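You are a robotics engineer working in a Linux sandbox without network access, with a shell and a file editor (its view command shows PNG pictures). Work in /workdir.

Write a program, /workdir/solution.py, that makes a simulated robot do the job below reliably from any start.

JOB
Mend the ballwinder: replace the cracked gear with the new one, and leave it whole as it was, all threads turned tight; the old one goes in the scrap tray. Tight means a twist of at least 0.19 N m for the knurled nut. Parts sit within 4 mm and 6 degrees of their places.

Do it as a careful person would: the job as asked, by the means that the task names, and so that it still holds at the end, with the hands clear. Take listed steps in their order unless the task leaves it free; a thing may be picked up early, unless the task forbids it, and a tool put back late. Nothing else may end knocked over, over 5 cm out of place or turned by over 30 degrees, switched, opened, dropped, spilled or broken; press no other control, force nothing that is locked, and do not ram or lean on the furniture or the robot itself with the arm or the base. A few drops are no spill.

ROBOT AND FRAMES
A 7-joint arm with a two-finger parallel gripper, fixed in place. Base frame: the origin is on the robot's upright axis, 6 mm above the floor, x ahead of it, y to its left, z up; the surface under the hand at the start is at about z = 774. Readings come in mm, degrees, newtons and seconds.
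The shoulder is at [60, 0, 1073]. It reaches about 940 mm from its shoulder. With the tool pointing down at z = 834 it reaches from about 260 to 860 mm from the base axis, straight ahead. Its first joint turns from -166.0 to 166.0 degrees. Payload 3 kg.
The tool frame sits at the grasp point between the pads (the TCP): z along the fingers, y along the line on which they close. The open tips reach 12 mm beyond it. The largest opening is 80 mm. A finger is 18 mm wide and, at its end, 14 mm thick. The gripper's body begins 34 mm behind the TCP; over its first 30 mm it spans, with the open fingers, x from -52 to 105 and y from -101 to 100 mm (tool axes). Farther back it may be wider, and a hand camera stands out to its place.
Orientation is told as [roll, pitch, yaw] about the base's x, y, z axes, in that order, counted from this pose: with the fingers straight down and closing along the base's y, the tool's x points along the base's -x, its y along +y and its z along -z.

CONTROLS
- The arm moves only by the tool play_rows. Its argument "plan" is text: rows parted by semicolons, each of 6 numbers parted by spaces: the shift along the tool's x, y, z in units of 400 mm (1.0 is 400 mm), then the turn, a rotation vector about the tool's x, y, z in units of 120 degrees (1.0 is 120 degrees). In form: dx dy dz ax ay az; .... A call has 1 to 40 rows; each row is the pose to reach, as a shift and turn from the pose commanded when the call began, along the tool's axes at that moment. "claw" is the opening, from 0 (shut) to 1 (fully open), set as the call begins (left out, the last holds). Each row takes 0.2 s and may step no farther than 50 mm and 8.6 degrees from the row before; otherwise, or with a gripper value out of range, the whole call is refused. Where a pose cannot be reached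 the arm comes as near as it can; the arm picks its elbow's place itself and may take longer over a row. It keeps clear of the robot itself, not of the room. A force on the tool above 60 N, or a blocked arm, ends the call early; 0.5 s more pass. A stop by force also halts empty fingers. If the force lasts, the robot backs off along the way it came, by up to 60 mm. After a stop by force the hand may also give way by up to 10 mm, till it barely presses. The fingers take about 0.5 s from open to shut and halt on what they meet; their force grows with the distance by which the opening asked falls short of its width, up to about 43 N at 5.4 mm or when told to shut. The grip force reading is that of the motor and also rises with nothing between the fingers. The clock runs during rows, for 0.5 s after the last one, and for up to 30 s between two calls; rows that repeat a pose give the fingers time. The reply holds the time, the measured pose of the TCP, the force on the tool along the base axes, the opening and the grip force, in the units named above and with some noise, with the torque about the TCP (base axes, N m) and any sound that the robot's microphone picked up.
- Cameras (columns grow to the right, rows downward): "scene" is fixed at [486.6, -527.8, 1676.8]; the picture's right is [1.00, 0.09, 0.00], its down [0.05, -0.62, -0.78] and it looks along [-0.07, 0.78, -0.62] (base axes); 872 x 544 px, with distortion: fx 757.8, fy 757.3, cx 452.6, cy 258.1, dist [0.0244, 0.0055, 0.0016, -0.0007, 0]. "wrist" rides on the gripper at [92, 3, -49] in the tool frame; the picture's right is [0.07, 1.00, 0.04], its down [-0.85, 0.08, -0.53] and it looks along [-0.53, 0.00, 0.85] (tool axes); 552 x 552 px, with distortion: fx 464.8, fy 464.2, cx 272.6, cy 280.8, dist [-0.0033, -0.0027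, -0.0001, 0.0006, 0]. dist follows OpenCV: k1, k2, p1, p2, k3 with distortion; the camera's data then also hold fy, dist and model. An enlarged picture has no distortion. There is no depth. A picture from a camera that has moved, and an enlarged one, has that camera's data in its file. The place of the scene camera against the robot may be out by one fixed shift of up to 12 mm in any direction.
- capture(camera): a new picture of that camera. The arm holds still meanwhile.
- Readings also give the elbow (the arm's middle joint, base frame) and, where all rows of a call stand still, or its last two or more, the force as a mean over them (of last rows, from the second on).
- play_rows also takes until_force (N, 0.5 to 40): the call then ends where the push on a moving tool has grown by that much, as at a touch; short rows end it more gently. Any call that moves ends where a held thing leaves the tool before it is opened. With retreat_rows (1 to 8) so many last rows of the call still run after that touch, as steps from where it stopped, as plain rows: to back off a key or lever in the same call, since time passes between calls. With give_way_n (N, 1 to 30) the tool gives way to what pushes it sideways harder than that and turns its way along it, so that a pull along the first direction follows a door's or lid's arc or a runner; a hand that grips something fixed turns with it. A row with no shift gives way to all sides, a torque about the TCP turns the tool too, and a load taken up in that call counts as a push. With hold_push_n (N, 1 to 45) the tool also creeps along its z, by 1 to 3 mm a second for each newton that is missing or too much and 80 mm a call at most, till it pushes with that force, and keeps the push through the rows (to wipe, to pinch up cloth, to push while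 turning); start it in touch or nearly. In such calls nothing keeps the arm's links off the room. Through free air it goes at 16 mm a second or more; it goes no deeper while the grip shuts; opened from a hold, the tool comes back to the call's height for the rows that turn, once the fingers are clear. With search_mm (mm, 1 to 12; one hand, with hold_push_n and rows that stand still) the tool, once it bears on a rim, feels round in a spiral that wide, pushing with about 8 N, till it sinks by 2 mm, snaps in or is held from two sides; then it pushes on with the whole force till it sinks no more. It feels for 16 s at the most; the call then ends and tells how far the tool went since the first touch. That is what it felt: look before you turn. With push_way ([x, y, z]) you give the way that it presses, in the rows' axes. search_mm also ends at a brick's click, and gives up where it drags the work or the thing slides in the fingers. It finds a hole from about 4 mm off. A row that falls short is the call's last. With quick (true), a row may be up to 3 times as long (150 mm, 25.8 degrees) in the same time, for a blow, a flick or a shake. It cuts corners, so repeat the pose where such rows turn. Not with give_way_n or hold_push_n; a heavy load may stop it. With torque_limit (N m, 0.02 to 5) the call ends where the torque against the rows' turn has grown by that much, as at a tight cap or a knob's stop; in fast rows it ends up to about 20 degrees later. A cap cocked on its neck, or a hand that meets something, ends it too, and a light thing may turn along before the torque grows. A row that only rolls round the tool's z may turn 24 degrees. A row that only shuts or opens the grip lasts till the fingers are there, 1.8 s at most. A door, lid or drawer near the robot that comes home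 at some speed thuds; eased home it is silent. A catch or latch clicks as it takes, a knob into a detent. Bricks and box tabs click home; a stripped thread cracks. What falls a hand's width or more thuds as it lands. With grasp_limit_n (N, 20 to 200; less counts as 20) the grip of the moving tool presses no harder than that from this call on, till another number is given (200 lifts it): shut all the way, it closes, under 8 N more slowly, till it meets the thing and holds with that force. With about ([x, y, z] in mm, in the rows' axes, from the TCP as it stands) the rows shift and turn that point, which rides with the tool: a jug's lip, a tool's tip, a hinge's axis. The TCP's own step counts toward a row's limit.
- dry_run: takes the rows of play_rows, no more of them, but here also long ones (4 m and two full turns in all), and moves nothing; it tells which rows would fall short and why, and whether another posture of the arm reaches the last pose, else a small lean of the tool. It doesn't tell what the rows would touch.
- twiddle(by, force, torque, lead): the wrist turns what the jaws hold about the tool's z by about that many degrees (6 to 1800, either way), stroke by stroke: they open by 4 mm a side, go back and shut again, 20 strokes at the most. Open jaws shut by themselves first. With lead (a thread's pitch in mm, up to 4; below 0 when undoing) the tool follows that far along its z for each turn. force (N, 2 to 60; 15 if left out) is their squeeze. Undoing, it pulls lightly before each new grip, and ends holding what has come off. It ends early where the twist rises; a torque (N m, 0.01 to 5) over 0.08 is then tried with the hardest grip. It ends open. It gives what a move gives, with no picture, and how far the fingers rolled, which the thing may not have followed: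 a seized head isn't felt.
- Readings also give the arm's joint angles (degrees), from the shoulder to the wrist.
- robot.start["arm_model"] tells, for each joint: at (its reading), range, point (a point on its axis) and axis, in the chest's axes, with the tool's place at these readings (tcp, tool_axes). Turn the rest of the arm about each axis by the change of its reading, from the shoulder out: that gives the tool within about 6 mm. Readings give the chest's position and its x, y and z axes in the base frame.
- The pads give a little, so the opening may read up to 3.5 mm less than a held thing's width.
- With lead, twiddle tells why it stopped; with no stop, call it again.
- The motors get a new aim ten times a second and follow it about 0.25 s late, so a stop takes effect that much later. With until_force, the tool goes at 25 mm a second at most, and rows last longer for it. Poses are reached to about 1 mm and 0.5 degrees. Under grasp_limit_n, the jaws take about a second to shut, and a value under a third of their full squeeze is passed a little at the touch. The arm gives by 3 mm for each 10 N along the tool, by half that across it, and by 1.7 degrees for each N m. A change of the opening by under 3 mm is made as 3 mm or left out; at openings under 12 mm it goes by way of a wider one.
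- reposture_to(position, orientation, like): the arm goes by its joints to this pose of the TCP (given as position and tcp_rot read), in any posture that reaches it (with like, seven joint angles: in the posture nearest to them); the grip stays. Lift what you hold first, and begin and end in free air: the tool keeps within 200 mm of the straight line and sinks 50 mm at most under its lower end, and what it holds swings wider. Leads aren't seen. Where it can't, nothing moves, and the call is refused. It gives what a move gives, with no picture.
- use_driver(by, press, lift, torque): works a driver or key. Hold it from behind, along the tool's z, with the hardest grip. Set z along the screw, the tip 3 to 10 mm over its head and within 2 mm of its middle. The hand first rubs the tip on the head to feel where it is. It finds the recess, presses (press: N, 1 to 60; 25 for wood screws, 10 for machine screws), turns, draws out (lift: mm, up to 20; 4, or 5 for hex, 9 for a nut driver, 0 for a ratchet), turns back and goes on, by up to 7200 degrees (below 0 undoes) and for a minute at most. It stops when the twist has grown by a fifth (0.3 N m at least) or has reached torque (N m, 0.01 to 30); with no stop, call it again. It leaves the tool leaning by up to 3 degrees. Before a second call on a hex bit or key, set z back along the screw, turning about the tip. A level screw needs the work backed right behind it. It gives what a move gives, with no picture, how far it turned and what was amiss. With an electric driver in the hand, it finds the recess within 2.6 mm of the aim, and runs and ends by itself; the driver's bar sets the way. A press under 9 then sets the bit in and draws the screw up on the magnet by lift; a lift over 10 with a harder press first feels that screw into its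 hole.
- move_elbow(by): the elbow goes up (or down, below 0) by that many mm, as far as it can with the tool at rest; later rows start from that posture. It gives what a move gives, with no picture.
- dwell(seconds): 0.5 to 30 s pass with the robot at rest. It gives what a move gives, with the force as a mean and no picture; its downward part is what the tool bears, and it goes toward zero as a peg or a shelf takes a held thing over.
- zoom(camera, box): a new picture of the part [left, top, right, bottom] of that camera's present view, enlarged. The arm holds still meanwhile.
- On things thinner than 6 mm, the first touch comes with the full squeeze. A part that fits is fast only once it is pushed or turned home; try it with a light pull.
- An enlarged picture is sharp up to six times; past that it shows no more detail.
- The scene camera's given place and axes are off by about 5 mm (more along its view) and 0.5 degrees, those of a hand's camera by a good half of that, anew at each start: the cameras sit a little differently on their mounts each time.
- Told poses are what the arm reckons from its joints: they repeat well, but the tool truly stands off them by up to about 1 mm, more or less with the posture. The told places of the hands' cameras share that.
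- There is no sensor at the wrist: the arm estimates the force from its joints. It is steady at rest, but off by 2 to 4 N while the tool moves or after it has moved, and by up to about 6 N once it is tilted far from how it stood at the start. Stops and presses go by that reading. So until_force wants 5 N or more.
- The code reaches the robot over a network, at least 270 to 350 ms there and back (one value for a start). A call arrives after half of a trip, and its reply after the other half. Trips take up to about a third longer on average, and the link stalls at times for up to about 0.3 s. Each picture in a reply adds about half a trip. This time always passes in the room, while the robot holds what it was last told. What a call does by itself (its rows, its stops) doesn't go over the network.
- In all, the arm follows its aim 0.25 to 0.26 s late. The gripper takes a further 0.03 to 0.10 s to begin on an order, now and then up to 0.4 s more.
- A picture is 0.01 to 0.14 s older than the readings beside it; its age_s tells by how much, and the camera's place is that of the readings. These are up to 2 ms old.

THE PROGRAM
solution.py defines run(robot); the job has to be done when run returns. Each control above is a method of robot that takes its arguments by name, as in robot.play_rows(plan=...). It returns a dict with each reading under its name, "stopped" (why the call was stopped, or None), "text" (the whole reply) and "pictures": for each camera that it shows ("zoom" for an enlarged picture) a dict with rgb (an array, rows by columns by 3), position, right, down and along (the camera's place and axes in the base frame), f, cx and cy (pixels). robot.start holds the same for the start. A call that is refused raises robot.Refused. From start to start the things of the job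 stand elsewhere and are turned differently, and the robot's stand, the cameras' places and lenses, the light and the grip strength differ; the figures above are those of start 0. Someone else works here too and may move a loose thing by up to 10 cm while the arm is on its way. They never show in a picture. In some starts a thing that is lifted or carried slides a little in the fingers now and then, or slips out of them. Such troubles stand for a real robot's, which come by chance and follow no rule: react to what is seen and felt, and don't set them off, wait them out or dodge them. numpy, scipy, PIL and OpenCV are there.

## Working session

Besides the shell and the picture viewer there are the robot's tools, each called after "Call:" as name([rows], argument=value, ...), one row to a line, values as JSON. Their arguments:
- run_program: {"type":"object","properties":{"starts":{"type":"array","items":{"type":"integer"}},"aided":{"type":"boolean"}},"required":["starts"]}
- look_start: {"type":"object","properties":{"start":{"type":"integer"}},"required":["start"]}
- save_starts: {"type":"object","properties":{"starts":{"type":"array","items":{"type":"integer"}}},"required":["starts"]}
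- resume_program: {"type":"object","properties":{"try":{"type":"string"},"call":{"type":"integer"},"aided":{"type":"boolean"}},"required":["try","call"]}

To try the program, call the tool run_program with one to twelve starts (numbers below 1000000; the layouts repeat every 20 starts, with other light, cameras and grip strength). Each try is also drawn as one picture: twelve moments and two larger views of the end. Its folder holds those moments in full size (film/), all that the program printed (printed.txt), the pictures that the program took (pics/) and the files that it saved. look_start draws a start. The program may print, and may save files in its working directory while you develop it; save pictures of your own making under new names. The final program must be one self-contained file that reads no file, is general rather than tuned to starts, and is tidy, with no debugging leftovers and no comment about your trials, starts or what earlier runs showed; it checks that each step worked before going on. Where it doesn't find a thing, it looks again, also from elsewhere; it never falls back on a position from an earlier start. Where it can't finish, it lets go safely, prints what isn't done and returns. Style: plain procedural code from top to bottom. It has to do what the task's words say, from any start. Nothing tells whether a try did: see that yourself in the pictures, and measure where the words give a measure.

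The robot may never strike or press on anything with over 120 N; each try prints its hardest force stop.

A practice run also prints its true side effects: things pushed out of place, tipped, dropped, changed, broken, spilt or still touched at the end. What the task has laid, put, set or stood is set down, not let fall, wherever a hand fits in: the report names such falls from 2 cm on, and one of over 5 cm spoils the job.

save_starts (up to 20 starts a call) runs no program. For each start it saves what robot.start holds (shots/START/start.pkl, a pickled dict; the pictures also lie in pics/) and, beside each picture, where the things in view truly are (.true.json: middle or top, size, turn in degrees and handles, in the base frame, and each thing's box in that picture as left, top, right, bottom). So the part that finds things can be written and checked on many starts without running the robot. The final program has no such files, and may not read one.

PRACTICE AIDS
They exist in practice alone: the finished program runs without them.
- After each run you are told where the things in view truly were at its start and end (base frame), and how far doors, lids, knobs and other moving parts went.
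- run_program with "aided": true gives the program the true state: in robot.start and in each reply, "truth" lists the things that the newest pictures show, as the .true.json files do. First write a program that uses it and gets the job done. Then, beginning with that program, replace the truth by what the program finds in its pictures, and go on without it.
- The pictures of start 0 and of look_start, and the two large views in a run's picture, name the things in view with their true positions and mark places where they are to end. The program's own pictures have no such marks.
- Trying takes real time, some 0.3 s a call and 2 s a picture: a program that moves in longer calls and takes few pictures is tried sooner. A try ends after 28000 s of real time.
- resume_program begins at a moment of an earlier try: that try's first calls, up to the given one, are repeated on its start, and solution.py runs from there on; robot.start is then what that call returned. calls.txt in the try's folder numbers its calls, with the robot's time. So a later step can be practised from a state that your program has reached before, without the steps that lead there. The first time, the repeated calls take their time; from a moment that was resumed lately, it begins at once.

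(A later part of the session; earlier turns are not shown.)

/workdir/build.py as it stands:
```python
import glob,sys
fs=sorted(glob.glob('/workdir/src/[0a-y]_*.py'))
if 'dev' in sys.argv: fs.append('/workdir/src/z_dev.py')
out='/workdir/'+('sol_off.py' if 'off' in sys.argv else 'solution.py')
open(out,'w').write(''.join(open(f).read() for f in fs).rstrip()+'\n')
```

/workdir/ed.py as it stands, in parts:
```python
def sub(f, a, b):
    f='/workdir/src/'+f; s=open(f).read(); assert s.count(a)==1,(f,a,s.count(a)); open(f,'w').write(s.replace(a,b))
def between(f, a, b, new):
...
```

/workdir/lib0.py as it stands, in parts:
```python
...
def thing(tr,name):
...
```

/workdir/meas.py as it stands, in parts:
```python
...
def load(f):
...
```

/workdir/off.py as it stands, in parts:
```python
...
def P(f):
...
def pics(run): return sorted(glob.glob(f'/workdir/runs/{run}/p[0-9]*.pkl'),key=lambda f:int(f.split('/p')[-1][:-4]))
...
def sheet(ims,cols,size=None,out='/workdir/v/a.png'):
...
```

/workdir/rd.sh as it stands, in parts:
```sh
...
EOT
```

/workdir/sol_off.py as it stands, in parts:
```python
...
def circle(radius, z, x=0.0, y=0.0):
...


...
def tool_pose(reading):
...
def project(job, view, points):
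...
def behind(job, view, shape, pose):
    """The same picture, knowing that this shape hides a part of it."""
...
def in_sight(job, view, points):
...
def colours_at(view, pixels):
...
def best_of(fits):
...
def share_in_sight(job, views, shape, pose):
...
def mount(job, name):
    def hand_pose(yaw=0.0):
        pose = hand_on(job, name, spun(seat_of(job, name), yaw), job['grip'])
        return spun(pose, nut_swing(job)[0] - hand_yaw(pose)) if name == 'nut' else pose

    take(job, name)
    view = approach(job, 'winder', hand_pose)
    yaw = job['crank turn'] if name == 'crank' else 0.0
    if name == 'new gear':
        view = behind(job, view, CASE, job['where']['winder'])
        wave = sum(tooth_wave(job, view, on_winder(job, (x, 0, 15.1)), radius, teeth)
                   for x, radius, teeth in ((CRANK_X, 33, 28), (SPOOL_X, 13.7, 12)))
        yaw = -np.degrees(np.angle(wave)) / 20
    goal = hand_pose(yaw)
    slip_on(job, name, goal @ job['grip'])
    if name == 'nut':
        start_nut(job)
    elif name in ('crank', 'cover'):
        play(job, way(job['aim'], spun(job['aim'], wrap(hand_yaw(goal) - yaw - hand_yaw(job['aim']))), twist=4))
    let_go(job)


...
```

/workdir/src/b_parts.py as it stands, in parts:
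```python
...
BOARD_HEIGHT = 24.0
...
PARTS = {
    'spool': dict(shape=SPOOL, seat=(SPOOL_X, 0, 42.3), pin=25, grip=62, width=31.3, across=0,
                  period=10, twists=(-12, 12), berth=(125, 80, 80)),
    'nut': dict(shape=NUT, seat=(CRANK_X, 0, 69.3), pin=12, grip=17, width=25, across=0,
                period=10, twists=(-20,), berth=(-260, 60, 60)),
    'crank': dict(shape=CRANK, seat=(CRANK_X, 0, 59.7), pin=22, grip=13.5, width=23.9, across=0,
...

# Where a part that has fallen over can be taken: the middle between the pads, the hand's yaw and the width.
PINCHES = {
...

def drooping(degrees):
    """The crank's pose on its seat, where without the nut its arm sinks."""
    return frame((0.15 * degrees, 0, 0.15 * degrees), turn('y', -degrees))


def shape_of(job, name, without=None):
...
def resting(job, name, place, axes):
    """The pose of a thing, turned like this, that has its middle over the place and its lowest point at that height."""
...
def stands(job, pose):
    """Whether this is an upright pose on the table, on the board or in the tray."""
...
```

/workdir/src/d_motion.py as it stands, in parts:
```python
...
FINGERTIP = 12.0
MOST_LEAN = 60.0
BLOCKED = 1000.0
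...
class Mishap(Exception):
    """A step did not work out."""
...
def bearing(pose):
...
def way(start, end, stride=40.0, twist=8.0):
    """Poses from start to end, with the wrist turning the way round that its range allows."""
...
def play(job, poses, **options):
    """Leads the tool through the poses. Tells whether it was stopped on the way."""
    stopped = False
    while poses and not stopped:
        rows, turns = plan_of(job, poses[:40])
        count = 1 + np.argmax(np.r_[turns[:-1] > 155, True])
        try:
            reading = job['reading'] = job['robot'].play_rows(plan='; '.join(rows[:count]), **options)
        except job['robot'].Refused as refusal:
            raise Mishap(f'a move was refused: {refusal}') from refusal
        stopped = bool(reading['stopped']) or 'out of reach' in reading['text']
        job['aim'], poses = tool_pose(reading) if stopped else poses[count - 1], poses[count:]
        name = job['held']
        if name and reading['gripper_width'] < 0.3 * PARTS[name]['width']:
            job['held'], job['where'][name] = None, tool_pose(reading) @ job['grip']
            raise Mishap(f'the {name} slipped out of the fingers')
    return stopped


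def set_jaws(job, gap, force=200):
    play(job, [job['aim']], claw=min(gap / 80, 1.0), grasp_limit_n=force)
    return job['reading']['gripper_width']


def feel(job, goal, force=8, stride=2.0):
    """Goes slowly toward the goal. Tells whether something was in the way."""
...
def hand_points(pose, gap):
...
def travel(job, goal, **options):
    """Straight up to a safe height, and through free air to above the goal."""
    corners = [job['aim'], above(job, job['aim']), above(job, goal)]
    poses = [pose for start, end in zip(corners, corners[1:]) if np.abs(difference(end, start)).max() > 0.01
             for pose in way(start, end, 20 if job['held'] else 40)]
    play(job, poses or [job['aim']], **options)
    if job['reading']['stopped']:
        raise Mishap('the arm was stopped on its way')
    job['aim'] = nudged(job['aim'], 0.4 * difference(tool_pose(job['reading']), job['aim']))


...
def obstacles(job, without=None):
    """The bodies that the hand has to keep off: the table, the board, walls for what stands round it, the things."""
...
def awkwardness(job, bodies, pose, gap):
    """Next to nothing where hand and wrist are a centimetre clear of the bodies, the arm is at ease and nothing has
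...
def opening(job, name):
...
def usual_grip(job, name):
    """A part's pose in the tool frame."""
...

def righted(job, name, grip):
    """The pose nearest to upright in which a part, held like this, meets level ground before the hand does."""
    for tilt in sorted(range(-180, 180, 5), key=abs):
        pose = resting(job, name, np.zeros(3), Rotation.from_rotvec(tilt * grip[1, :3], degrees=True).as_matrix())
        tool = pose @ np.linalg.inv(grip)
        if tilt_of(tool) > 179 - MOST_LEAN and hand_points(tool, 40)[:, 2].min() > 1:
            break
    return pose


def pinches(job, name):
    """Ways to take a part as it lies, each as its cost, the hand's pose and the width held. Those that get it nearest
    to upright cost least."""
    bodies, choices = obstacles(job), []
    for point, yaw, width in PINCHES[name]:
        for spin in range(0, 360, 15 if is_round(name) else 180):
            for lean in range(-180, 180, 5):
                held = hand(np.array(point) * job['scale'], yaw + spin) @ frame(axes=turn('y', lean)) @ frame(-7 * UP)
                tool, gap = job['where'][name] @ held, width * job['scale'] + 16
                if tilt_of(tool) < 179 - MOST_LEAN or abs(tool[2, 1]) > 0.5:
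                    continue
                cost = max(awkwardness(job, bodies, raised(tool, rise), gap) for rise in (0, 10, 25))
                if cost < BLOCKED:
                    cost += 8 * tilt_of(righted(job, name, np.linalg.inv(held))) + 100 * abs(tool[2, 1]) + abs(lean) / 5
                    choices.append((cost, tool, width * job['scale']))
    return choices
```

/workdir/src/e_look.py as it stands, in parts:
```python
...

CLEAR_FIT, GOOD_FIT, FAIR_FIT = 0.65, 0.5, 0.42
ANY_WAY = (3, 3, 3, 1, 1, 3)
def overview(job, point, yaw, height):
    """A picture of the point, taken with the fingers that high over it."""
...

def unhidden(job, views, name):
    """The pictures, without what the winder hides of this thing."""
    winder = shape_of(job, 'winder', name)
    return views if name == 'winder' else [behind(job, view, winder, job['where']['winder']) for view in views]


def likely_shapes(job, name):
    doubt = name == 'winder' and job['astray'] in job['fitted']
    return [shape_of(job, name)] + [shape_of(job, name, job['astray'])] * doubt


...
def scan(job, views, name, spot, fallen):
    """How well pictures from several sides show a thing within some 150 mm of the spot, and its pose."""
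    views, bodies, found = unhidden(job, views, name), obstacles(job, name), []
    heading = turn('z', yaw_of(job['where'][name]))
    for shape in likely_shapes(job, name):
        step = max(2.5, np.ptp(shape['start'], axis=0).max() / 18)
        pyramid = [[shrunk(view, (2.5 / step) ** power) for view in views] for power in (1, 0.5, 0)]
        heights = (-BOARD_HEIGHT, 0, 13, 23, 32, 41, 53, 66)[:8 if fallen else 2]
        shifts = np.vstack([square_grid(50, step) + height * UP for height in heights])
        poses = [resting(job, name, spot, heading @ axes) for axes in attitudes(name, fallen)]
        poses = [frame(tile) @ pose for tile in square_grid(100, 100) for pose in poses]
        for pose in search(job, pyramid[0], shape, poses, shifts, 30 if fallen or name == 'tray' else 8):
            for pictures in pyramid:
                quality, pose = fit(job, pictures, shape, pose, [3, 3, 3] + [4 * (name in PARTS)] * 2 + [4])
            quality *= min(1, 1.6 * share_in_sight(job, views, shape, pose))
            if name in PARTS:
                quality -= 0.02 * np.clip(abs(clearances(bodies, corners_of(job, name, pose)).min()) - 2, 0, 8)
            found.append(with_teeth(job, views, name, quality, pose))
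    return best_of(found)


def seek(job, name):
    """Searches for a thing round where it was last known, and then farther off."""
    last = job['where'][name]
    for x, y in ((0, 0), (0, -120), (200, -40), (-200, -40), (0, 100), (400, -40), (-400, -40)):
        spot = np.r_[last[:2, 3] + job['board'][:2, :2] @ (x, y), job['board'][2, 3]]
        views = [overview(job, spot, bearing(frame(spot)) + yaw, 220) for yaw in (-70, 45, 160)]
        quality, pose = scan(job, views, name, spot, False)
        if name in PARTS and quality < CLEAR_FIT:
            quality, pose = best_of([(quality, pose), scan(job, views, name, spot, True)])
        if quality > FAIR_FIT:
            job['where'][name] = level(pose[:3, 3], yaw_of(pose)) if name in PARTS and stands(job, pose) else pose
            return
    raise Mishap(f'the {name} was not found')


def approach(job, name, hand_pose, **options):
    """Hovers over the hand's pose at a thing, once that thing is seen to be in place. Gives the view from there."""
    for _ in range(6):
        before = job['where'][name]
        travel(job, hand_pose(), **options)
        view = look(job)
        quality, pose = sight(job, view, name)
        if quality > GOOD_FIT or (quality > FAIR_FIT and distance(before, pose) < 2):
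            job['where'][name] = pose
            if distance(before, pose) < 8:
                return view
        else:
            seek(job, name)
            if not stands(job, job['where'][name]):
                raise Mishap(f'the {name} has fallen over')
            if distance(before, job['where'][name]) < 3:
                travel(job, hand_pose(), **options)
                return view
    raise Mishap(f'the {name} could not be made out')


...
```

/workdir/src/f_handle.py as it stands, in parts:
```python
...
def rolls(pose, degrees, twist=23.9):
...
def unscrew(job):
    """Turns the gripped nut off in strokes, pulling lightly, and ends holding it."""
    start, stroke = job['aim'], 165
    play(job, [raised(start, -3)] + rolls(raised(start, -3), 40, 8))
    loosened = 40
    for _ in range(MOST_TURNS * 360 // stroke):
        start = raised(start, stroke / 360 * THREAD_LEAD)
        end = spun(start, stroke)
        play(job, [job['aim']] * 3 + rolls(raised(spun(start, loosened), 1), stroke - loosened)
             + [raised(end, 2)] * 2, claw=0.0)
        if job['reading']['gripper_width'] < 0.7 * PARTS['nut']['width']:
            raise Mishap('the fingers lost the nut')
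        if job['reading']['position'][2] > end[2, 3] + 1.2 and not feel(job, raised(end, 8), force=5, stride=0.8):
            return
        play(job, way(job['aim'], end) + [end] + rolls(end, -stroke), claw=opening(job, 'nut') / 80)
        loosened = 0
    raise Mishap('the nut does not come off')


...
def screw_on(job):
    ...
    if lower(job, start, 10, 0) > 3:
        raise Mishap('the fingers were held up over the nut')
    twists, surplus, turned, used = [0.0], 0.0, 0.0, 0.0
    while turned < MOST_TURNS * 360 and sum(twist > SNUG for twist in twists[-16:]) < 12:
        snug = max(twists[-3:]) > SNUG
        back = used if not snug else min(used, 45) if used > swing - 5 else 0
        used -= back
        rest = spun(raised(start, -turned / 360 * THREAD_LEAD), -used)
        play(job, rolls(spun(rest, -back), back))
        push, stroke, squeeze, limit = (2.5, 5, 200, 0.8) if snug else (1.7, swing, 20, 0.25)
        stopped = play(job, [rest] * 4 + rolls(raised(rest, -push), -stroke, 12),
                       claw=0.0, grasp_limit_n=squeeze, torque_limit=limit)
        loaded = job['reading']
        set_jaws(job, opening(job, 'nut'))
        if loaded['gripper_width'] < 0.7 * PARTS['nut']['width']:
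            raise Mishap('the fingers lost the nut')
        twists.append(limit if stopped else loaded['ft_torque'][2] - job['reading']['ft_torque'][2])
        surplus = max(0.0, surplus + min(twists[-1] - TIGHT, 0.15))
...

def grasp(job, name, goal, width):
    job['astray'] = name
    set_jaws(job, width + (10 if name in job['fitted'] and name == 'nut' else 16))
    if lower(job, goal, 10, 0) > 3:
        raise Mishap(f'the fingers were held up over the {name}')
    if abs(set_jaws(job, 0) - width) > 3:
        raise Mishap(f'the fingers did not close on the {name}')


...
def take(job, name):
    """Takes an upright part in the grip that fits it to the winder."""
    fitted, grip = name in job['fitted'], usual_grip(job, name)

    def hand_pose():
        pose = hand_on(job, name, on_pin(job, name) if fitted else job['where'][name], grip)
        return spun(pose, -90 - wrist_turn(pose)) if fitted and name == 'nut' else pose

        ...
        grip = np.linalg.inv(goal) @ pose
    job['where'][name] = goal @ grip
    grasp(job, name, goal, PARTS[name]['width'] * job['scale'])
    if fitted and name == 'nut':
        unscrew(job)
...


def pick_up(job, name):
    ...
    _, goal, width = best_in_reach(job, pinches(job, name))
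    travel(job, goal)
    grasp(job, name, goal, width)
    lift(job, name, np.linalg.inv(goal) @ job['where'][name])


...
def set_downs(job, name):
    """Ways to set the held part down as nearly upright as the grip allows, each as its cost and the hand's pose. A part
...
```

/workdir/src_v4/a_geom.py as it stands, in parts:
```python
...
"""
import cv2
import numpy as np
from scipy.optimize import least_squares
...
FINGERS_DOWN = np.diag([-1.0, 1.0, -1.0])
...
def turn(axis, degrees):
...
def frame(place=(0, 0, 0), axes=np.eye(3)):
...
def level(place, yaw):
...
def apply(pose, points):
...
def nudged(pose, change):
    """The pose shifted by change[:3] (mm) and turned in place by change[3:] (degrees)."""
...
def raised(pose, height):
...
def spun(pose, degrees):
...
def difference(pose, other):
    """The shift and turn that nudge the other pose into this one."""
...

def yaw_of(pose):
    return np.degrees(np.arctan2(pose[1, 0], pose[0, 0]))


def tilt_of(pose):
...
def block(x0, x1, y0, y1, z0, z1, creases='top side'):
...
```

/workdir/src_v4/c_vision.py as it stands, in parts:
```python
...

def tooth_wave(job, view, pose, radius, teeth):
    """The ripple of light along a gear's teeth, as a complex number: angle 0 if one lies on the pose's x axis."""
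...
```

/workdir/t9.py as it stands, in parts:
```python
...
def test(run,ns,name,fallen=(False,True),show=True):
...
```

```bash
cd /workdir && cat > /tmp/e5.py <<'EOF'
import sys; sys.path.insert(0,'/workdir')
from ed import *
sub('a_geom.py','def yaw_of','''def nearest_on(path, pose):
    """The pose that is nearest to this one on the straight lines between the path's poses."""
    spans = [(start, difference(end, start)) for start, end in zip(path, path[1:])]
    feet = [nudged(start, span * np.clip(difference(pose, start) @ span / (span @ span + 1e-9), 0, 1))
            for start, span in spans]
    return min(feet, key=lambda foot: np.linalg.norm(difference(foot, pose)))


def yaw_of''')
sub('d_motion.py',"""        job['aim'], poses = tool_pose(reading) if stopped else poses[count - 1], poses[count:]
        name = job['held']
""","""        if stopped and "on the row's line" in reading['text']:
            job['aim'] = nearest_on([job['aim']] + poses[:count], tool_pose(reading))
        else:
            job['aim'] = tool_pose(reading) if stopped else poses[count - 1]
        name, poses = job['held'], poses[count:]
""")
sub('d_motion.py',"""    job['aim'] = nudged(job['aim'], 0.4 * difference(tool_pose(job['reading']), job['aim']))
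""","""    trim(job)
""")
sub('d_motion.py',"def set_jaws",'''def trim(job):
    """In free air, draws the pose that is taken to be commanded toward the measured one, so that errors don't add up."""
    job['aim'] = nudged(job['aim'], 0.3 * difference(tool_pose(job['reading']), job['aim']))


def set_jaws''')
between('f_handle.py',"        if job['reading']['position'][2] > end","        loosened = 0\n","""        for _ in range(2):
            feel(job, raised(end, 8), force=5, stride=0.8)
        if job['reading']['position'][2] > end[2, 3] + 4:
            return
        play(job, way(job['aim'], end) + [end] + rolls(end, -stroke), claw=opening(job, 'nut') / 80)
        trim(job)
""")
sub('f_handle.py',"""        play(job, rolls(spun(rest, -back), back))
""","""        play(job, rolls(spun(rest, -back), back))
""")
between('b_parts.py','# Where a part that has','def drooping','''# Where a part that has fallen over can be taken: the middle between the pads, the line on which they close (the
# part's y, turned about its x by a roll and then about its z by one of the yaws), and the width.
ALL_ROUND = range(0, 180, 15)
PINCHES = {
    'spool': [((0, 0, 60), 0, ALL_ROUND, 31.5), ((0, 0, 35), 0, ALL_ROUND, 33.3)],
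    'nut': [((0, 0, 12), 0, ALL_ROUND, 25), ((0, 0, 8.6), 90, [0], 17)],
    'crank': [((0, 0, 5), 0, [0], 23.9), ((-50, 0, 25), 0, ALL_ROUND, 14.5), ((-28, 0, 5), 0, [0], 12.5),
              ((-28, 0, 5), 90, [0], 7.5), ((0, 0, 5), 90, [0], 9.3)],
    'cover': [((0, 0, 10), 0, [90], 10.5)],
    **dict.fromkeys(('old gear', 'new gear'), [((0, 0, 15), 0, ALL_ROUND, 15.5), ((0, 0, 4), 0, ALL_ROUND, 50.5),
                                               ((0, 0, 10.5), 90, [0], 20.7)]),
}


''')
between('d_motion.py','def righted',None,'''def righted(job, name, grip):
    """The pose nearest to upright in which a part, held like this, meets level ground before the hand does."""
    poses = [(frame(axes=turn('y', lean) @ FINGERS_DOWN) @ grip, abs(lean)) for lean in range(-MOST_LEAN, MOST_LEAN + 1, 5)]
    for pose, _ in sorted(poses, key=lambda item: tilt_of(item[0]) + item[1] / 10):
        pose = resting(job, name, np.zeros(3), spun(pose, -yaw_of(pose))[:3, :3])
        if hand_points(pose @ np.linalg.inv(grip), 40)[:, 2].min() > 1:
            break
    return pose


def pinches(job, name):
    """Ways to take a part as it lies, each as its cost, the hand's pose and the width held. Those that get it nearest
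    to upright cost least."""
    bodies, choices = obstacles(job), []
    for point, roll, yaws, width in PINCHES[name]:
        for yaw, lean, flip in itertools.product(yaws, range(0, 360, 6), (0, 180)):
            axes = turn('yxz', (lean, roll, yaw)) @ turn('z', flip)
            held = frame(np.array(point) * job['scale'] - 7 * axes[:, 2], axes)
            tool, gap = job['where'][name] @ held, width * job['scale'] + 10
            if tilt_of(tool) < 179 - MOST_LEAN or abs(tool[2, 1]) > 0.5:
                continue
            cost = max(awkwardness(job, bodies, raised(tool, rise), gap) for rise in (0, 10, 25))
            if cost < BLOCKED:
                left = tilt_of(righted(job, name, np.linalg.inv(held)))
                choices.append((cost + 8 * left + 100 * abs(tool[2, 1]) - tilt_of(tool) / 5, tool, gap - 10))
    return choices
''')
sub('d_motion.py','MOST_LEAN = 60.0','MOST_LEAN = 60')
sub('a_geom.py','import cv2\n','import itertools\n\nimport cv2\n')
sub('f_handle.py','''def grasp(job, name, goal, width):
    job['astray'] = name
    set_jaws(job, width + (10 if name in job['fitted'] and name == 'nut' else 16))
''','''def grasp(job, name, goal, width):
    job['astray'] = name
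''')
sub('f_handle.py',"""    job['where'][name] = goal @ grip
""","""    job['where'][name] = goal @ grip
    set_jaws(job, opening(job, name))
""")
sub('f_handle.py',"""    travel(job, goal)
    grasp(""","""    travel(job, goal, claw=(width + 10) / 80)
    grasp(""")
between('e_look.py','def unhidden','def likely_shapes','''def unhidden(job, views, name):
    """The pictures, without what the board and the winder hide of this thing."""
    if name == 'winder':
        return views
    x, y = job['board size'] / 2 / job['scale'] - 3
    views = [behind(job, view, block(-x, x, -y, y, -BOARD_HEIGHT, -3), job['board']) for view in views]
    return [behind(job, view, shape_of(job, 'winder', name), job['where']['winder']) for view in views]


''')
sub('e_look.py',"min(1, 1.6 * share_in_sight(job, views, shape, pose))","min(1, 2 * share_in_sight(job, views, shape, pose))")
between('e_look.py','def seek','def approach','''def seek(job, name):
    """Searches for a thing round where it was last known, and then farther off."""
    last = job['where'][name]
    for x, y in ((0, 0), (0, -130), (200, -40), (-200, -40), (0, 100), (400, -40), (-400, -40)):
        spot = apply(np.linalg.inv(job['board']), last[:3, 3]) + (x, y, 0)
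        spot = apply(job['board'], np.clip(spot, (-330, -200, 0), (330, 60, 0)))
        views = [overview(job, spot, bearing(frame(spot)) + yaw, 220) for yaw in (-85, -5, 75, 155)]
        quality, pose = best_of(scan(job, views, name, spot, fallen) for fallen in {False, name in PARTS})
        if quality > (SURE_FIT if name in PARTS else FAIR_FIT):
            job['where'][name] = level(pose[:3, 3], yaw_of(pose)) if name in PARTS and stands(job, pose) else pose
            return
    raise Mishap(f'the {name} was not found')


''')
sub('e_look.py',"CLEAR_FIT, GOOD_FIT, FAIR_FIT = 0.65, 0.5, 0.42","SURE_FIT, GOOD_FIT, FAIR_FIT = 0.53, 0.5, 0.42")
EOF
python3 /tmp/e5.py && python3 build.py dev && python3 -c "import solution" && cat > /tmp/t.py <<'EOF'
import sys; sys.path.insert(0,'/workdir')
from t9 import *
for name in ('new gear','crank'):
    job=pickle.load(open(f'/tmp/job_{name[-4:]}.pkl','rb')); t0=time.time(); C=sorted(pinches(job,name),key=lambda c:c[0]); print(len(C),time.time()-t0)
    for c,tool,w in C[:3]:
        job['grip']=np.linalg.inv(tool)@job['where'][name]; t0=time.time(); D=sorted(set_downs(job,name),key=lambda c:c[0])
        print(name,round(c),round(180-tilt_of(tool)),round(w),round(tilt_of(righted(job,name,job['grip']))),len(D),round(D[0][0]),(np.linalg.inv(job['board'])@D[0][1])[:3,3].round(),round(time.time()-t0,1))
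for n in PARTS: print(n,righted(job,n,usual_grip(job,n))[:3].round(2).tolist())
test('031_start14',(102,104,106),'nut'); test('031_start11',(108,110,112),'nut'); test('031_start11',(434,436,438),'nut')
EOF
python3 /tmp/t.py
```

```text
12 4.725871324539185
new gear 605 33 50 54 35 110 [ 255. -220.    3.] 0.5
new gear 646 27 50 60 25 61 [ 255. -194.    4.] 0.3
new gear 732 21 50 66 28 76 [ 254. -220.    4.] 0.4
25 1.6261391639709473
crank 745 6 10 90 14 2 [-206. -195.    2.] 0.1
crank 747 1 10 90 12 2 [-206. -195.   -3.] 0.1
crank 749 6 10 90 11 0 [-158. -183.    2.] 0.1
spool [[1.0, 0.0, 0.0, 0.0], [0.0, 1.0, 0.0, 0.0], [0.0, 0.0, 1.0, 0.0]]
nut [[1.0, 0.0, 0.0, 0.0], [0.0, 1.0, 0.0, 0.0], [0.0, 0.0, 1.0, 0.0]]
crank [[1.0, 0.0, 0.0, 23.09], [0.0, 1.0, 0.0, 0.0], [0.0, 0.0, 1.0, 0.0]]
cover [[1.0, 0.0, 0.0, 0.0], [0.0, 1.0, 0.0, 0.0], [0.0, 0.0, 1.0, -0.51]]
old gear [[1.0, 0.0, 0.0, 0.0], [0.0, 1.0, 0.0, 0.0], [0.0, 0.0, 1.0, 0.0]]
new gear [[1.0, 0.0, 0.0, 0.0], [0.0, 1.0, 0.0, 0.0], [0.0, 0.0, 1.0, 0.0]]
031_start14 102 nut False q 0.39 tilt 6 180 err [-3.5  0.9 -0.4] 1s
031_start14 102 nut True q 0.86 tilt 180 180 err [-0.2 -0.7  0.6] 16s
031_start11 108 nut False q 0.76 tilt 1 0 err [-0.7  0.3  0.6] 1s
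031_start11 108 nut True q 0.78 tilt 0 0 err [-0.8  0.3  0.5] 16s
031_start11 434 nut False q 0.26 tilt 13 None err None 1s
031_start11 434 nut True q 0.60 tilt 102 None err None 15s
```

```bash
cd /workdir && cat > /tmp/t.py <<'EOF'
import sys; sys.path.insert(0,'/workdir')
from t9 import *
ims=test('031_start11',(434,436,438),'nut',(True,))+test('031_start11',(353,355,357),'nut',(True,))
sheet(ims,3,380)
EOF
python3 /tmp/t.py
```

```text
031_start11 434 nut True q 0.60 tilt 102 None err None 16s
031_start11 353 nut True q 0.48 tilt 60 None err None 16s
```

View /workdir/v/a.png

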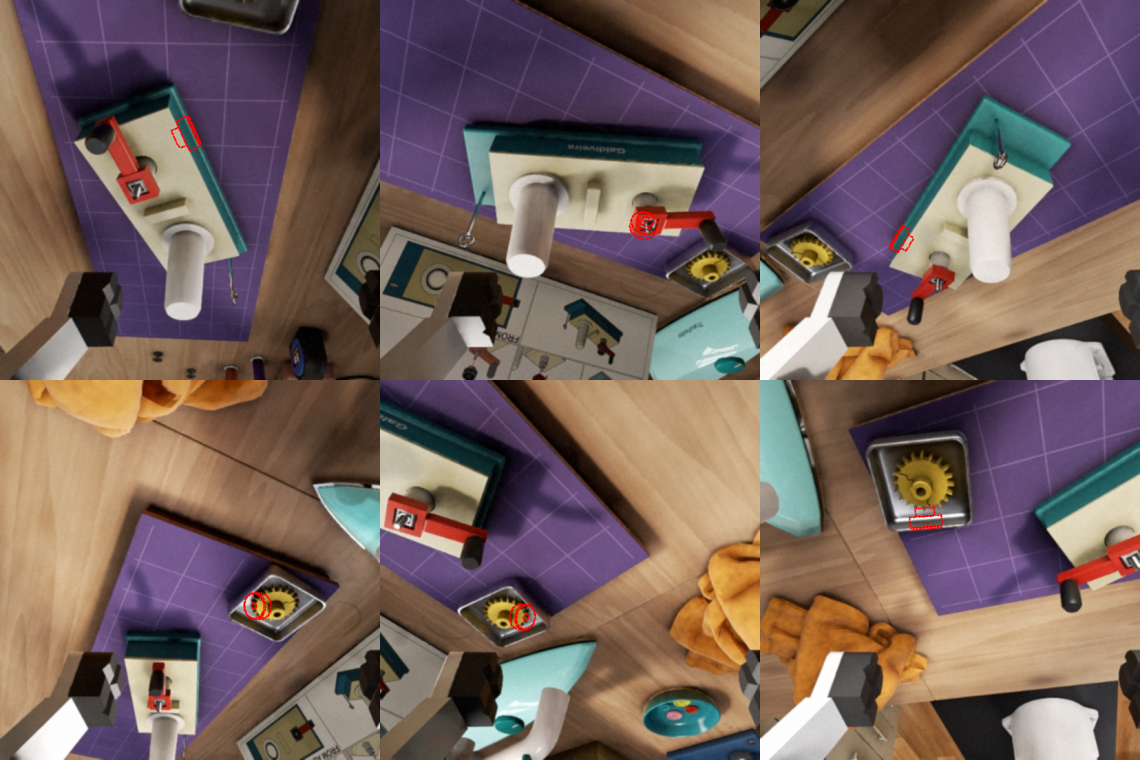

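```bash
cd /workdir && cat > /tmp/t.py <<'EOF'
import sys; sys.path.insert(0,'/workdir')
from off import *
for run in sorted(glob.glob('runs/0[23][136]_*')):
    run=run[5:]; out=[]
    for f in pics(run)[1::2]:
        d=pickle.load(open(f,'rb')); t=[t for t in d['truth'] or [] if t['name']=='knurled nut']
        if not t or d['job']['held'] or t[0]['centre'][2]<700: continue
        job,v,T=P(f); pts=np.array(t[0]['centre'])+circle(7,2)
        if in_sight(job,v,pts).all(): out.append((np.percentile(colours_at(v,project(job,v,pts)).max(1),70),np.percentile(v['image'],95)))
    if out: o=np.array(out); print(run,len(o),np.percentile(o[:,0],[0,50,90,100]).round(),np.percentile(o[:,0]/o[:,1],[0,50,90,100]).round(2))
EOF
python3 /tmp/t.py; ls shots | tr '\n' ' '
```

```text
023_start10 11 [ 14.  82. 134. 145.] [0.09 0.42 0.7  0.76]
023_start3 14 [ 23.  48. 142. 173.] [0.12 0.26 0.73 0.92]
023_start6 12 [ 28.  66. 149. 255.] [0.13 0.29 0.7  1.03]
023_start7 10 [11. 29. 48. 50.] [0.05 0.16 0.24 0.28]
023_start8 14 [ 35.  58. 145. 167.] [0.14 0.24 0.59 0.66]
023_start9 11 [ 7. 20. 62. 67.] [0.04 0.1  0.31 0.36]
026_start10 10 [ 15.  48. 136. 148.] [0.09 0.24 0.6  0.71]
026_start3 11 [ 23.  62. 100. 151.] [0.12 0.34 0.49 0.76]
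026_start6 10 [ 26.  68. 120. 255.] [0.13 0.31 0.57 1.03]
026_start8 9 [ 34.  58.  98. 168.] [0.14 0.26 0.39 0.66]
031_start11 11 [ 35.  49.  84. 162.] [0.19 0.24 0.45 0.82]
031_start12 10 [ 38.  52. 127. 182.] [0.17 0.23 0.53 0.89]
031_start13 14 [ 17.  58. 110. 143.] [0.09 0.24 0.43 0.64]
031_start14 10 [ 33.  76. 123. 164.] [0.18 0.42 0.64 0.87]
0 1 10 11 12 13 14 15 16 17 18 19 2 3 4 5 6 7 8 9 
```

```bash
cd /workdir && cat > /tmp/e6.py <<'EOF'
import sys; sys.path.insert(0,'/workdir')
from ed import *
sub('c_vision.py','def tooth_wave','''def dark_share(job, views, points):
    light = [colours_at(view, project(job, view, points)).max(1)[in_sight(job, view, points)]
             / np.percentile(view['image'][::8, ::8], 95) for view in views]
    return np.mean(np.concatenate([*light, [1]]) < 0.55)


def tooth_wave''')
sub('e_look.py',"""            if name in PARTS:
                quality -=""","""            if name == 'nut':
                quality *= min(1, 1.5 * dark_share(job, views, apply(pose, circle(7, 11))))
            if name in PARTS:
                quality -=""")
EOF
python3 /tmp/e6.py; cat > /tmp/t.py <<'EOF'
import sys; sys.path.insert(0,'/workdir')
from t9 import *
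for r,ns in (('031_start14',(102,104,106)),('031_start11',(108,110,112)),('031_start13',(367,369,371)),('031_start11',(434,436,438)),('031_start11',(353,355,357))): test(r,ns,'nut',(True,))
ims=[]
for s in (0,3,6,9,12,15):
    im=cv2.imread(glob.glob(f'shots/{s}/pics/*scene.png')[0]); 
    ims.append(im)
sheet(ims,3,480)
EOF
python3 /tmp/t.py
```

```text
031_start14 102 nut True q 0.86 tilt 180 180 err [-0.2 -0.7  0.6] 17s
031_start11 108 nut True q 0.78 tilt 0 0 err [-0.8  0.3  0.5] 19s
031_start13 367 nut True q 0.83 tilt 0 0 err [ 0.8 -0.3  1. ] 17s
031_start11 434 nut True q 0.60 tilt 102 None err None 15s
031_start11 353 nut True q 0.47 tilt 46 None err None 19s
```

View /workdir/v/a.png

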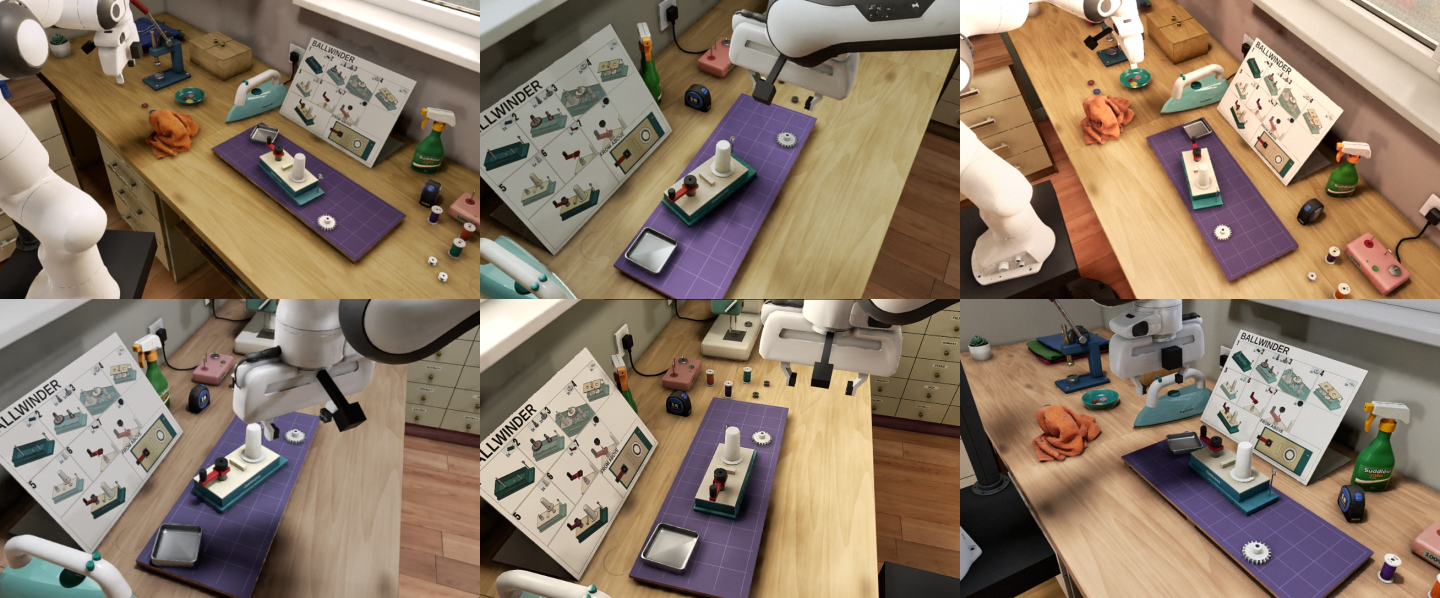

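```bash
cd /workdir && cat > /tmp/e6.py <<'EOF'
import sys; sys.path.insert(0,'/workdir')
from ed import *
between('c_vision.py','def dark_share','def tooth_wave','''def black_share(job, views, points):
    """The share of the points that look black or dark grey."""
    black = [False]
    for view in views:
        colours = colours_at(view, project(job, view, points))[in_sight(job, view, points)]
        light, white = colours.max(1), np.percentile(view['image'][::8, ::8], 95)
        black += list((light < 0.6 * white) & (colours.min(1) > 0.65 * light - 6))
    return np.mean(black)


''')
sub('e_look.py',"dark_share","black_share")
EOF
python3 /tmp/e6.py; sed -i '/^ims=\[\]/,$d' /tmp/t.py; python3 /tmp/t.py; bash rd.sh 4 1
```

```text
031_start14 102 nut True q 0.86 tilt 180 180 err [-0.2 -0.7  0.6] 16s
031_start11 108 nut True q 0.78 tilt 0 0 err [-0.8  0.3  0.5] 16s
031_start13 367 nut True q 0.83 tilt 0 0 err [ 0.8 -0.3  1. ] 13s
031_start11 434 nut True q 0.05 tilt 108 None err None 12s
031_start11 353 nut True q 0.38 tilt 46 None err None 13s
```

Call:
run_program(starts=[15,16,17,19], aided=true)

```text
start 15: the program ran to its end; ended at 1156 s after 436 calls; force stops 0; side effects: none; picture: runs/034_start15/film.png
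truly, at the start (base frame, mm): ballwinder base middle [265.0, 619.0, 848.0], turned -4.0 degrees; large gear middle [203.0, 623.0, 850.0], turned -4.0 degrees; new gear middle [459.0, 507.0, 817.0], turned 55.0 degrees; gear cover middle [253.0, 620.0, 854.0], turned -4.0 degrees; winding spool middle [303.0, 617.0, 891.0], turned -4.0 degrees; crank middle [179.0, 625.0, 887.0], turned 176.0 degrees; knurled nut middle [203.0, 623.0, 887.0], turned -4.0 degrees; scrap top [73.0, 624.0, 810.0], turned 66.0 degrees; scrap tray middle [73.0, 624.0, 817.0], turned 66.0 degrees; purple project board middle [300.0, 577.0, 794.0], turned 0.0 degrees; ballwinder leaflet middle [162.0, 873.0, 914.0], turned -1.0 degrees; iron heat dial middle [-130.0, 737.0, 861.0], turned to 0.0 degrees (shut 0.0, open 270.0)
truly, at the end (base frame, mm): ballwinder base middle [267.0, 620.0, 848.0], turned -3.0 degrees; large gear middle [205.0, 623.0, 850.0], turned 92.0 degrees; small gear middle [305.0, 618.0, 849.0], turned -129.0 degrees; new gear middle [265.0, 619.0, 833.0], turned 59.0 degrees; gear cover middle [252.0, 396.0, 790.0], turned 0.0 degrees; winding spool middle [305.0, 619.0, 891.0], turned -67.0 degrees; crank middle [179.0, 622.0, 885.0], turned -178.0 degrees; knurled nut middle [204.0, 622.0, 894.0], turned 175.0 degrees; cracked gear middle [74.0, 623.0, 821.0], turned 173.0 degrees; scrap top [73.0, 620.0, 810.0], turned 66.0 degrees; scrap tray middle [73.0, 620.0, 817.0], turned 66.0 degrees; purple project board middle [302.0, 578.0, 794.0], turned 0.0 degrees; ballwinder leaflet middle [162.0, 873.0, 914.0], turned -1.0 degrees; starch bottle trigger middle [434.0, 869.0, 962.0], turned to -0.0 degrees (shut 0.0, open 20.0); tape measure middle [486.0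, 777.0, 816.0], turned -37.0 degrees; iron heat dial middle [-130.0, 737.0, 861.0], turned to 0.0 degrees (shut 0.0, open 270.0)
truly, parts that move: iron heat dial turns from 0 (shut) to 270 (open) degrees: 0 at the start, 0 to 0 on the way, 0 at the end; starch bottle trigger turns from 0 (shut) to 20 (open) degrees: -0 at the start, -0 to -0 on the way, -0 at the end
[('cover', 'park', 0.48), ('old gear', 'scrap', 0.98), ('cover', 'mount', 0.88), ('spool', 'mount', 0.98)]
scale 1.042 true 1.044 err [ 0.5 -0.6  0.3] yaw 0.3 mount [ 1.5 -0.7 -6.2 -0.7 -0.  -0. ] board [ 0. -1.] 0.5 [587. 222.] [586.0, 220.0, 24.0]
call 147 Trouble: the fingers were held up over the crank.
call 190 Trouble: the cover slipped out of the fingers.
call 226 Trouble: the old gear slipped out of the fingers.
call 293 Trouble: the cover slipped out of the fingers.
call 308 Trouble: the spool slipped out of the fingers.
The ballwinder is mended and the cracked gear is in the scrap tray.

start 16: the program ran to its end; ended at 931 s after 388 calls; force stops 0; side effects: none; picture: runs/034_start16/film.png
truly, at the start (base frame, mm): ballwinder base middle [252.0, 637.0, 843.0], turned -5.0 degrees; large gear middle [190.0, 643.0, 845.0], turned -5.0 degrees; new gear middle [405.0, 606.0, 812.0], turned 37.0 degrees; gear cover middle [239.0, 638.0, 849.0], turned -5.0 degrees; winding spool middle [289.0, 634.0, 885.0], turned -5.0 degrees; crank middle [167.0, 645.0, 880.0], turned 175.0 degrees; knurled nut middle [190.0, 643.0, 881.0], turned -5.0 degrees; scrap top [-5.0, 703.0, 805.0], turned -172.0 degrees; purple project board middle [241.0, 654.0, 790.0], turned 0.0 degrees; scrap tray middle [-5.0, 703.0, 811.0], turned -172.0 degrees
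truly, at the end (base frame, mm): ballwinder base middle [255.0, 645.0, 843.0], turned 2.0 degrees; large gear middle [194.0, 643.0, 845.0], turned 7.0 degrees; small gear middle [292.0, 647.0, 843.0], turned 22.0 degrees; new gear middle [253.0, 646.0, 828.0], turned -133.0 degrees; gear cover middle [313.0, 487.0, 786.0], turned 24.0 degrees; winding spool middle [373.0, 436.0, 818.0], turned -23.0 degrees; crank middle [156.0, 426.0, 796.0], turned -150.0 degrees; knurled nut middle [14.0, 490.0, 787.0], turned 90.0 degrees; cracked gear middle [48.0, 735.0, 816.0], turned -100.0 degrees; scrap top [47.0, 735.0, 805.0], turned -173.0 degrees; purple project board middle [292.0, 677.0, 790.0], turned -2.0 degrees; starch bottle trigger middle [382.0, 1013.0, 958.0], turned to -0.0 degrees (shut 0.0, open 20.0); thread spool middle [551.0, 804.0, 802.0], turned -65.0 degrees
truly, parts that move: iron heat dial turns from 0 (shut) to 270 (open) degrees: 0 at the start, 0 to 0 on the way, 0 at the end; starch bottle trigger turns from 0 (shut) to 20 (open) degrees: -0 at the start, -0 to -0 on the way, -0 at the end
[('nut', 'park', 0.88), ('old gear', 'scrap', 0.63), ('cover', 'mount', 0.63), ('crank', 'mount', 0.64)]
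scale 1.021 true 1.022 err [ 0.9  0.8 -0.2] yaw 0.1 mount [-0.   0.7 -2.7 -0.3  0.3  0.1] board [-1. -2.] 0.0 [575. 220.] [579.0, 220.0, 24.0]
call 168 Trouble: the nut slipped out of the fingers.
call 203 Trouble: the crank did not meet the table where it should.
call 210 Trouble: the crank did not meet the table where it should.
call 217 Trouble: the crank did not meet the table where it should.
call 224 Trouble: the crank did not meet the table where it should.
call 272 Trouble: the old gear slipped out of the fingers.
call 346 Trouble: the cover slipped out of the fingers.
call 357 Trouble: the hand cannot get there.
call 360 Trouble: the hand cannot get there.
call 363 Trouble: the hand cannot get there.
call 366 Trouble: the hand cannot get there.
call 369 Trouble: the hand cannot get there.
call 372 Trouble: the hand cannot get there.
call 375 Trouble: the hand cannot get there.
call 378 Trouble: the hand cannot get there.
call 381 Trouble: the hand cannot get there.
call 384 Trouble: the hand cannot get there.
call 387 Trouble: the hand cannot get there.
Not done: mount the cover, mount the spool, mount the crank, mount the nut.

start 17: the program ran to its end; ended at 488 s after 188 calls; force stops 0; side effects: ww nut is still touched; picture: runs/034_start17/film.png
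truly, at the start (base frame, mm): ballwinder base middle [566.0, -26.0, 835.0], turned -88.0 degrees; large gear middle [564.0, 34.0, 836.0], turned -88.0 degrees; new gear middle [566.0, -228.0, 805.0], turned 3.0 degrees; gear cover middle [566.0, -14.0, 840.0], turned -88.0 degrees; winding spool middle [567.0, -61.0, 875.0], turned -88.0 degrees; crank middle [564.0, 57.0, 871.0], turned 92.0 degrees; knurled nut middle [564.0, 34.0, 872.0], turned -88.0 degrees; scrap top [643.0, 178.0, 799.0], turned 28.0 degrees; small orange t-shirt middle [410.0, 390.0, 803.0], its own corners (two of the hem, then the upper outer ends) [[418.0, 311.0, 772.0], [406.0, 383.0, 772.0], [506.0, 444.0, 772.0], [336.0, 332.0, 772.0]], the middle of its top edge [428.0, 475.0, 776.0], 20% lying open; scrap tray middle [643.0, 178.0, 805.0], turned 28.0 degrees
truly, at the end (base frame, mm): ballwinder base middle [389.0, -21.0, 885.0], turned -80.0 degrees; large gear middle [380.0, 28.0, 918.0], turned -83.0 degrees; small gear middle [394.0, -52.0, 867.0], turned -89.0 degrees; new gear middle [595.0, -246.0, 805.0], turned -6.0 degrees; gear cover middle [387.0, -15.0, 895.0], turned -79.0 degrees; winding spool middle [420.0, -188.0, 810.0], turned -110.0 degrees; crank middle [383.0, 30.0, 958.0], turned 94.0 degrees; knurled nut middle [384.0, 10.0, 948.0], turned 78.0 degrees; scrap top [736.0, 143.0, 799.0], turned 19.0 degrees; purple project board middle [660.0, -83.0, 783.0], turned -97.0 degrees; scrap tray middle [736.0, 143.0, 805.0], turned 19.0 degrees; small orange t-shirt middle [410.0, 390.0, 802.0], its own corners (two of the hem, then the upper outer ends) [[419.0, 312.0, 772.0], [406.0, 383.0, 772.0], [506.0, 444.0, 772.0], [336.0, 332.0, 772.0]], the middle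 of its top edge [428.0, 475.0, 776.0], 20% lying open
truly, parts that move: iron heat dial turns from 0 (shut) to 270 (open) degrees: 0 at the start, 0 to 0 on the way, 0 at the end; starch bottle trigger turns from 0 (shut) to 20 (open) degrees: -0 at the start, -0 to -0 on the way, -0 at the end
[('spool', 'park', 0.03), ('cover', 'park', 0.45), ('old gear', 'scrap', 0.33), ('new gear', 'mount', 0.93)]
scale 0.992 true 0.994 err [-0.2  0.2 -0.3] yaw -0.3 mount [ 4.2 -0.6  1.7  0.1 -0.1  0.2] board [-0.  0.] 0.0 [606. 216.] [604.0, 213.0, 24.0]
call 47 Trouble: the spool slipped out of the fingers.
call 88 Trouble: the nut did not meet the table where it should.
call 94 Trouble: the nut did not meet the table where it should.
call 100 Trouble: the nut did not meet the table where it should.
call 106 Trouble: the nut did not meet the table where it should.
call 112 Trouble: the nut did not meet the table where it should.
call 118 Trouble: the nut did not meet the table where it should.
call 124 Trouble: the nut did not meet the table where it should.
call 130 Trouble: the nut did not meet the table where it should.
call 136 Trouble: the nut slipped out of the fingers.
call 153 Trouble: the nut is stuck.
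call 170 Trouble: the nut is stuck.
call 187 Trouble: the nut is stuck.
Not done: park the nut, park the crank, park the cover, scrap the old gear, mount the new gear, mount the cover, mount the spool, mount the crank, mount the nut.

start 19: the program ran to its end; ended at 983 s after 338 calls; force stops 0; side effects: ww nut is still touched; ww cracked does not stay where it was left; picture: runs/034_start19/film.png
truly, at the start (base frame, mm): ballwinder base middle [567.0, 270.0, 849.0], turned -28.0 degrees; large gear middle [515.0, 297.0, 851.0], turned -28.0 degrees; new gear middle [612.0, 104.0, 820.0], turned -126.0 degrees; gear cover middle [557.0, 275.0, 854.0], turned -28.0 degrees; winding spool middle [598.0, 253.0, 889.0], turned -28.0 degrees; crank middle [496.0, 308.0, 885.0], turned 152.0 degrees; knurled nut middle [515.0, 297.0, 885.0], turned -28.0 degrees; scrap top [431.0, 472.0, 813.0], turned 130.0 degrees; scrap tray middle [431.0, 472.0, 819.0], turned 130.0 degrees; purple project board middle [563.0, 267.0, 797.0], turned -49.0 degrees; iron heat dial middle [406.0, 699.0, 864.0], turned to 0.0 degrees (shut 0.0, open 270.0); small orange t-shirt middle [110.0, 513.0, 816.0], its own corners (two of the hem, then the upper outer ends) [[167.0, 458.0, 786.0], [112.0, 506.0, 786.0], [149.0, 616.0, 786.0], [90.0, 421.0, 786.0]], the middle of its top edge [70.0, 590.0, 789.0], 20% lying open
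truly, at the end (base frame, mm): ballwinder base middle [302.0, 329.0, 913.0], turned -8.0 degrees; large gear middle [250.0, 336.0, 937.0], turned -8.0 degrees; small gear middle [335.0, 325.0, 899.0], turned -21.0 degrees; new gear middle [619.0, 105.0, 820.0], turned -127.0 degrees; gear cover middle [295.0, 330.0, 922.0], turned -8.0 degrees; winding spool middle [501.0, 47.0, 823.0], turned -49.0 degrees; crank middle [240.0, 337.0, 976.0], turned 171.0 degrees; knurled nut middle [265.0, 334.0, 973.0], turned -164.0 degrees; scrap top [441.0, 475.0, 813.0], turned 129.0 degrees; scrap tray middle [441.0, 475.0, 819.0], turned 129.0 degrees; small orange t-shirt middle [110.0, 513.0, 816.0], its own corners (two of the hem, then the upper outer ends) [[167.0, 458.0, 786.0], [112.0, 506.0, 786.0], [149.0, 616.0, 786.0], [90.0, 421.0, 786.0]], the middle of its top edge [70.0, 590.0, 789.0], 20% lying open; purple project board middle [571.0, 269.0, 797.0], turned -50.0 degrees; iron heat dial middle [406.0, 699.0, 864.0], turned to 0.0 degrees (shut 0.0, open 270.0); iron middle [395.0, 689.0, 860.0], turned 42.0 degrees
truly, parts that move: iron heat dial turns from 0 (shut) to 270 (open) degrees: 0 at the start, 0 to 0 on the way, 0 at the end; starch bottle trigger turns from 0 (shut) to 20 (open) degrees: -0 at the start, -0 to -0 on the way, -0 at the end; bobbin winder start key slides from 0 (shut) to 2 (open) mm: -0 at the start, -0 to -0 on the way, -0 at the end
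[('nut', 'park', 0.72), ('new gear', 'mount', 0.25), ('cover', 'mount', 0.54), ('crank', 'mount', 0.54)]
scale 0.977 true 0.978 err [-0.1  0.7  0.7] yaw -0.2 mount [-1.  -0.2  2.6  0.1  0.1  0.1] board [-0. -1.] 0.1 [591. 221.] [588.0, 218.0, 25.0]
call 113 Trouble: the nut slipped out of the fingers.
call 130 Trouble: the nut is stuck.
call 150 Trouble: the nut is stuck.
call 167 Trouble: the nut is stuck.
call 183 Trouble: the nut is stuck.
call 200 Trouble: the nut is stuck.
call 226 Trouble: the nut is stuck.
call 250 Trouble: the nut is stuck.
call 274 Trouble: the nut is stuck.
call 292 Trouble: the nut is stuck.
call 314 Trouble: the fingers were held up over the nut.
call 337 Trouble: the nut is stuck.
Not done: park the nut, park the crank, park the cover, scrap the old gear, mount the new gear, mount the cover, mount the spool, mount the crank, mount the nut.
```

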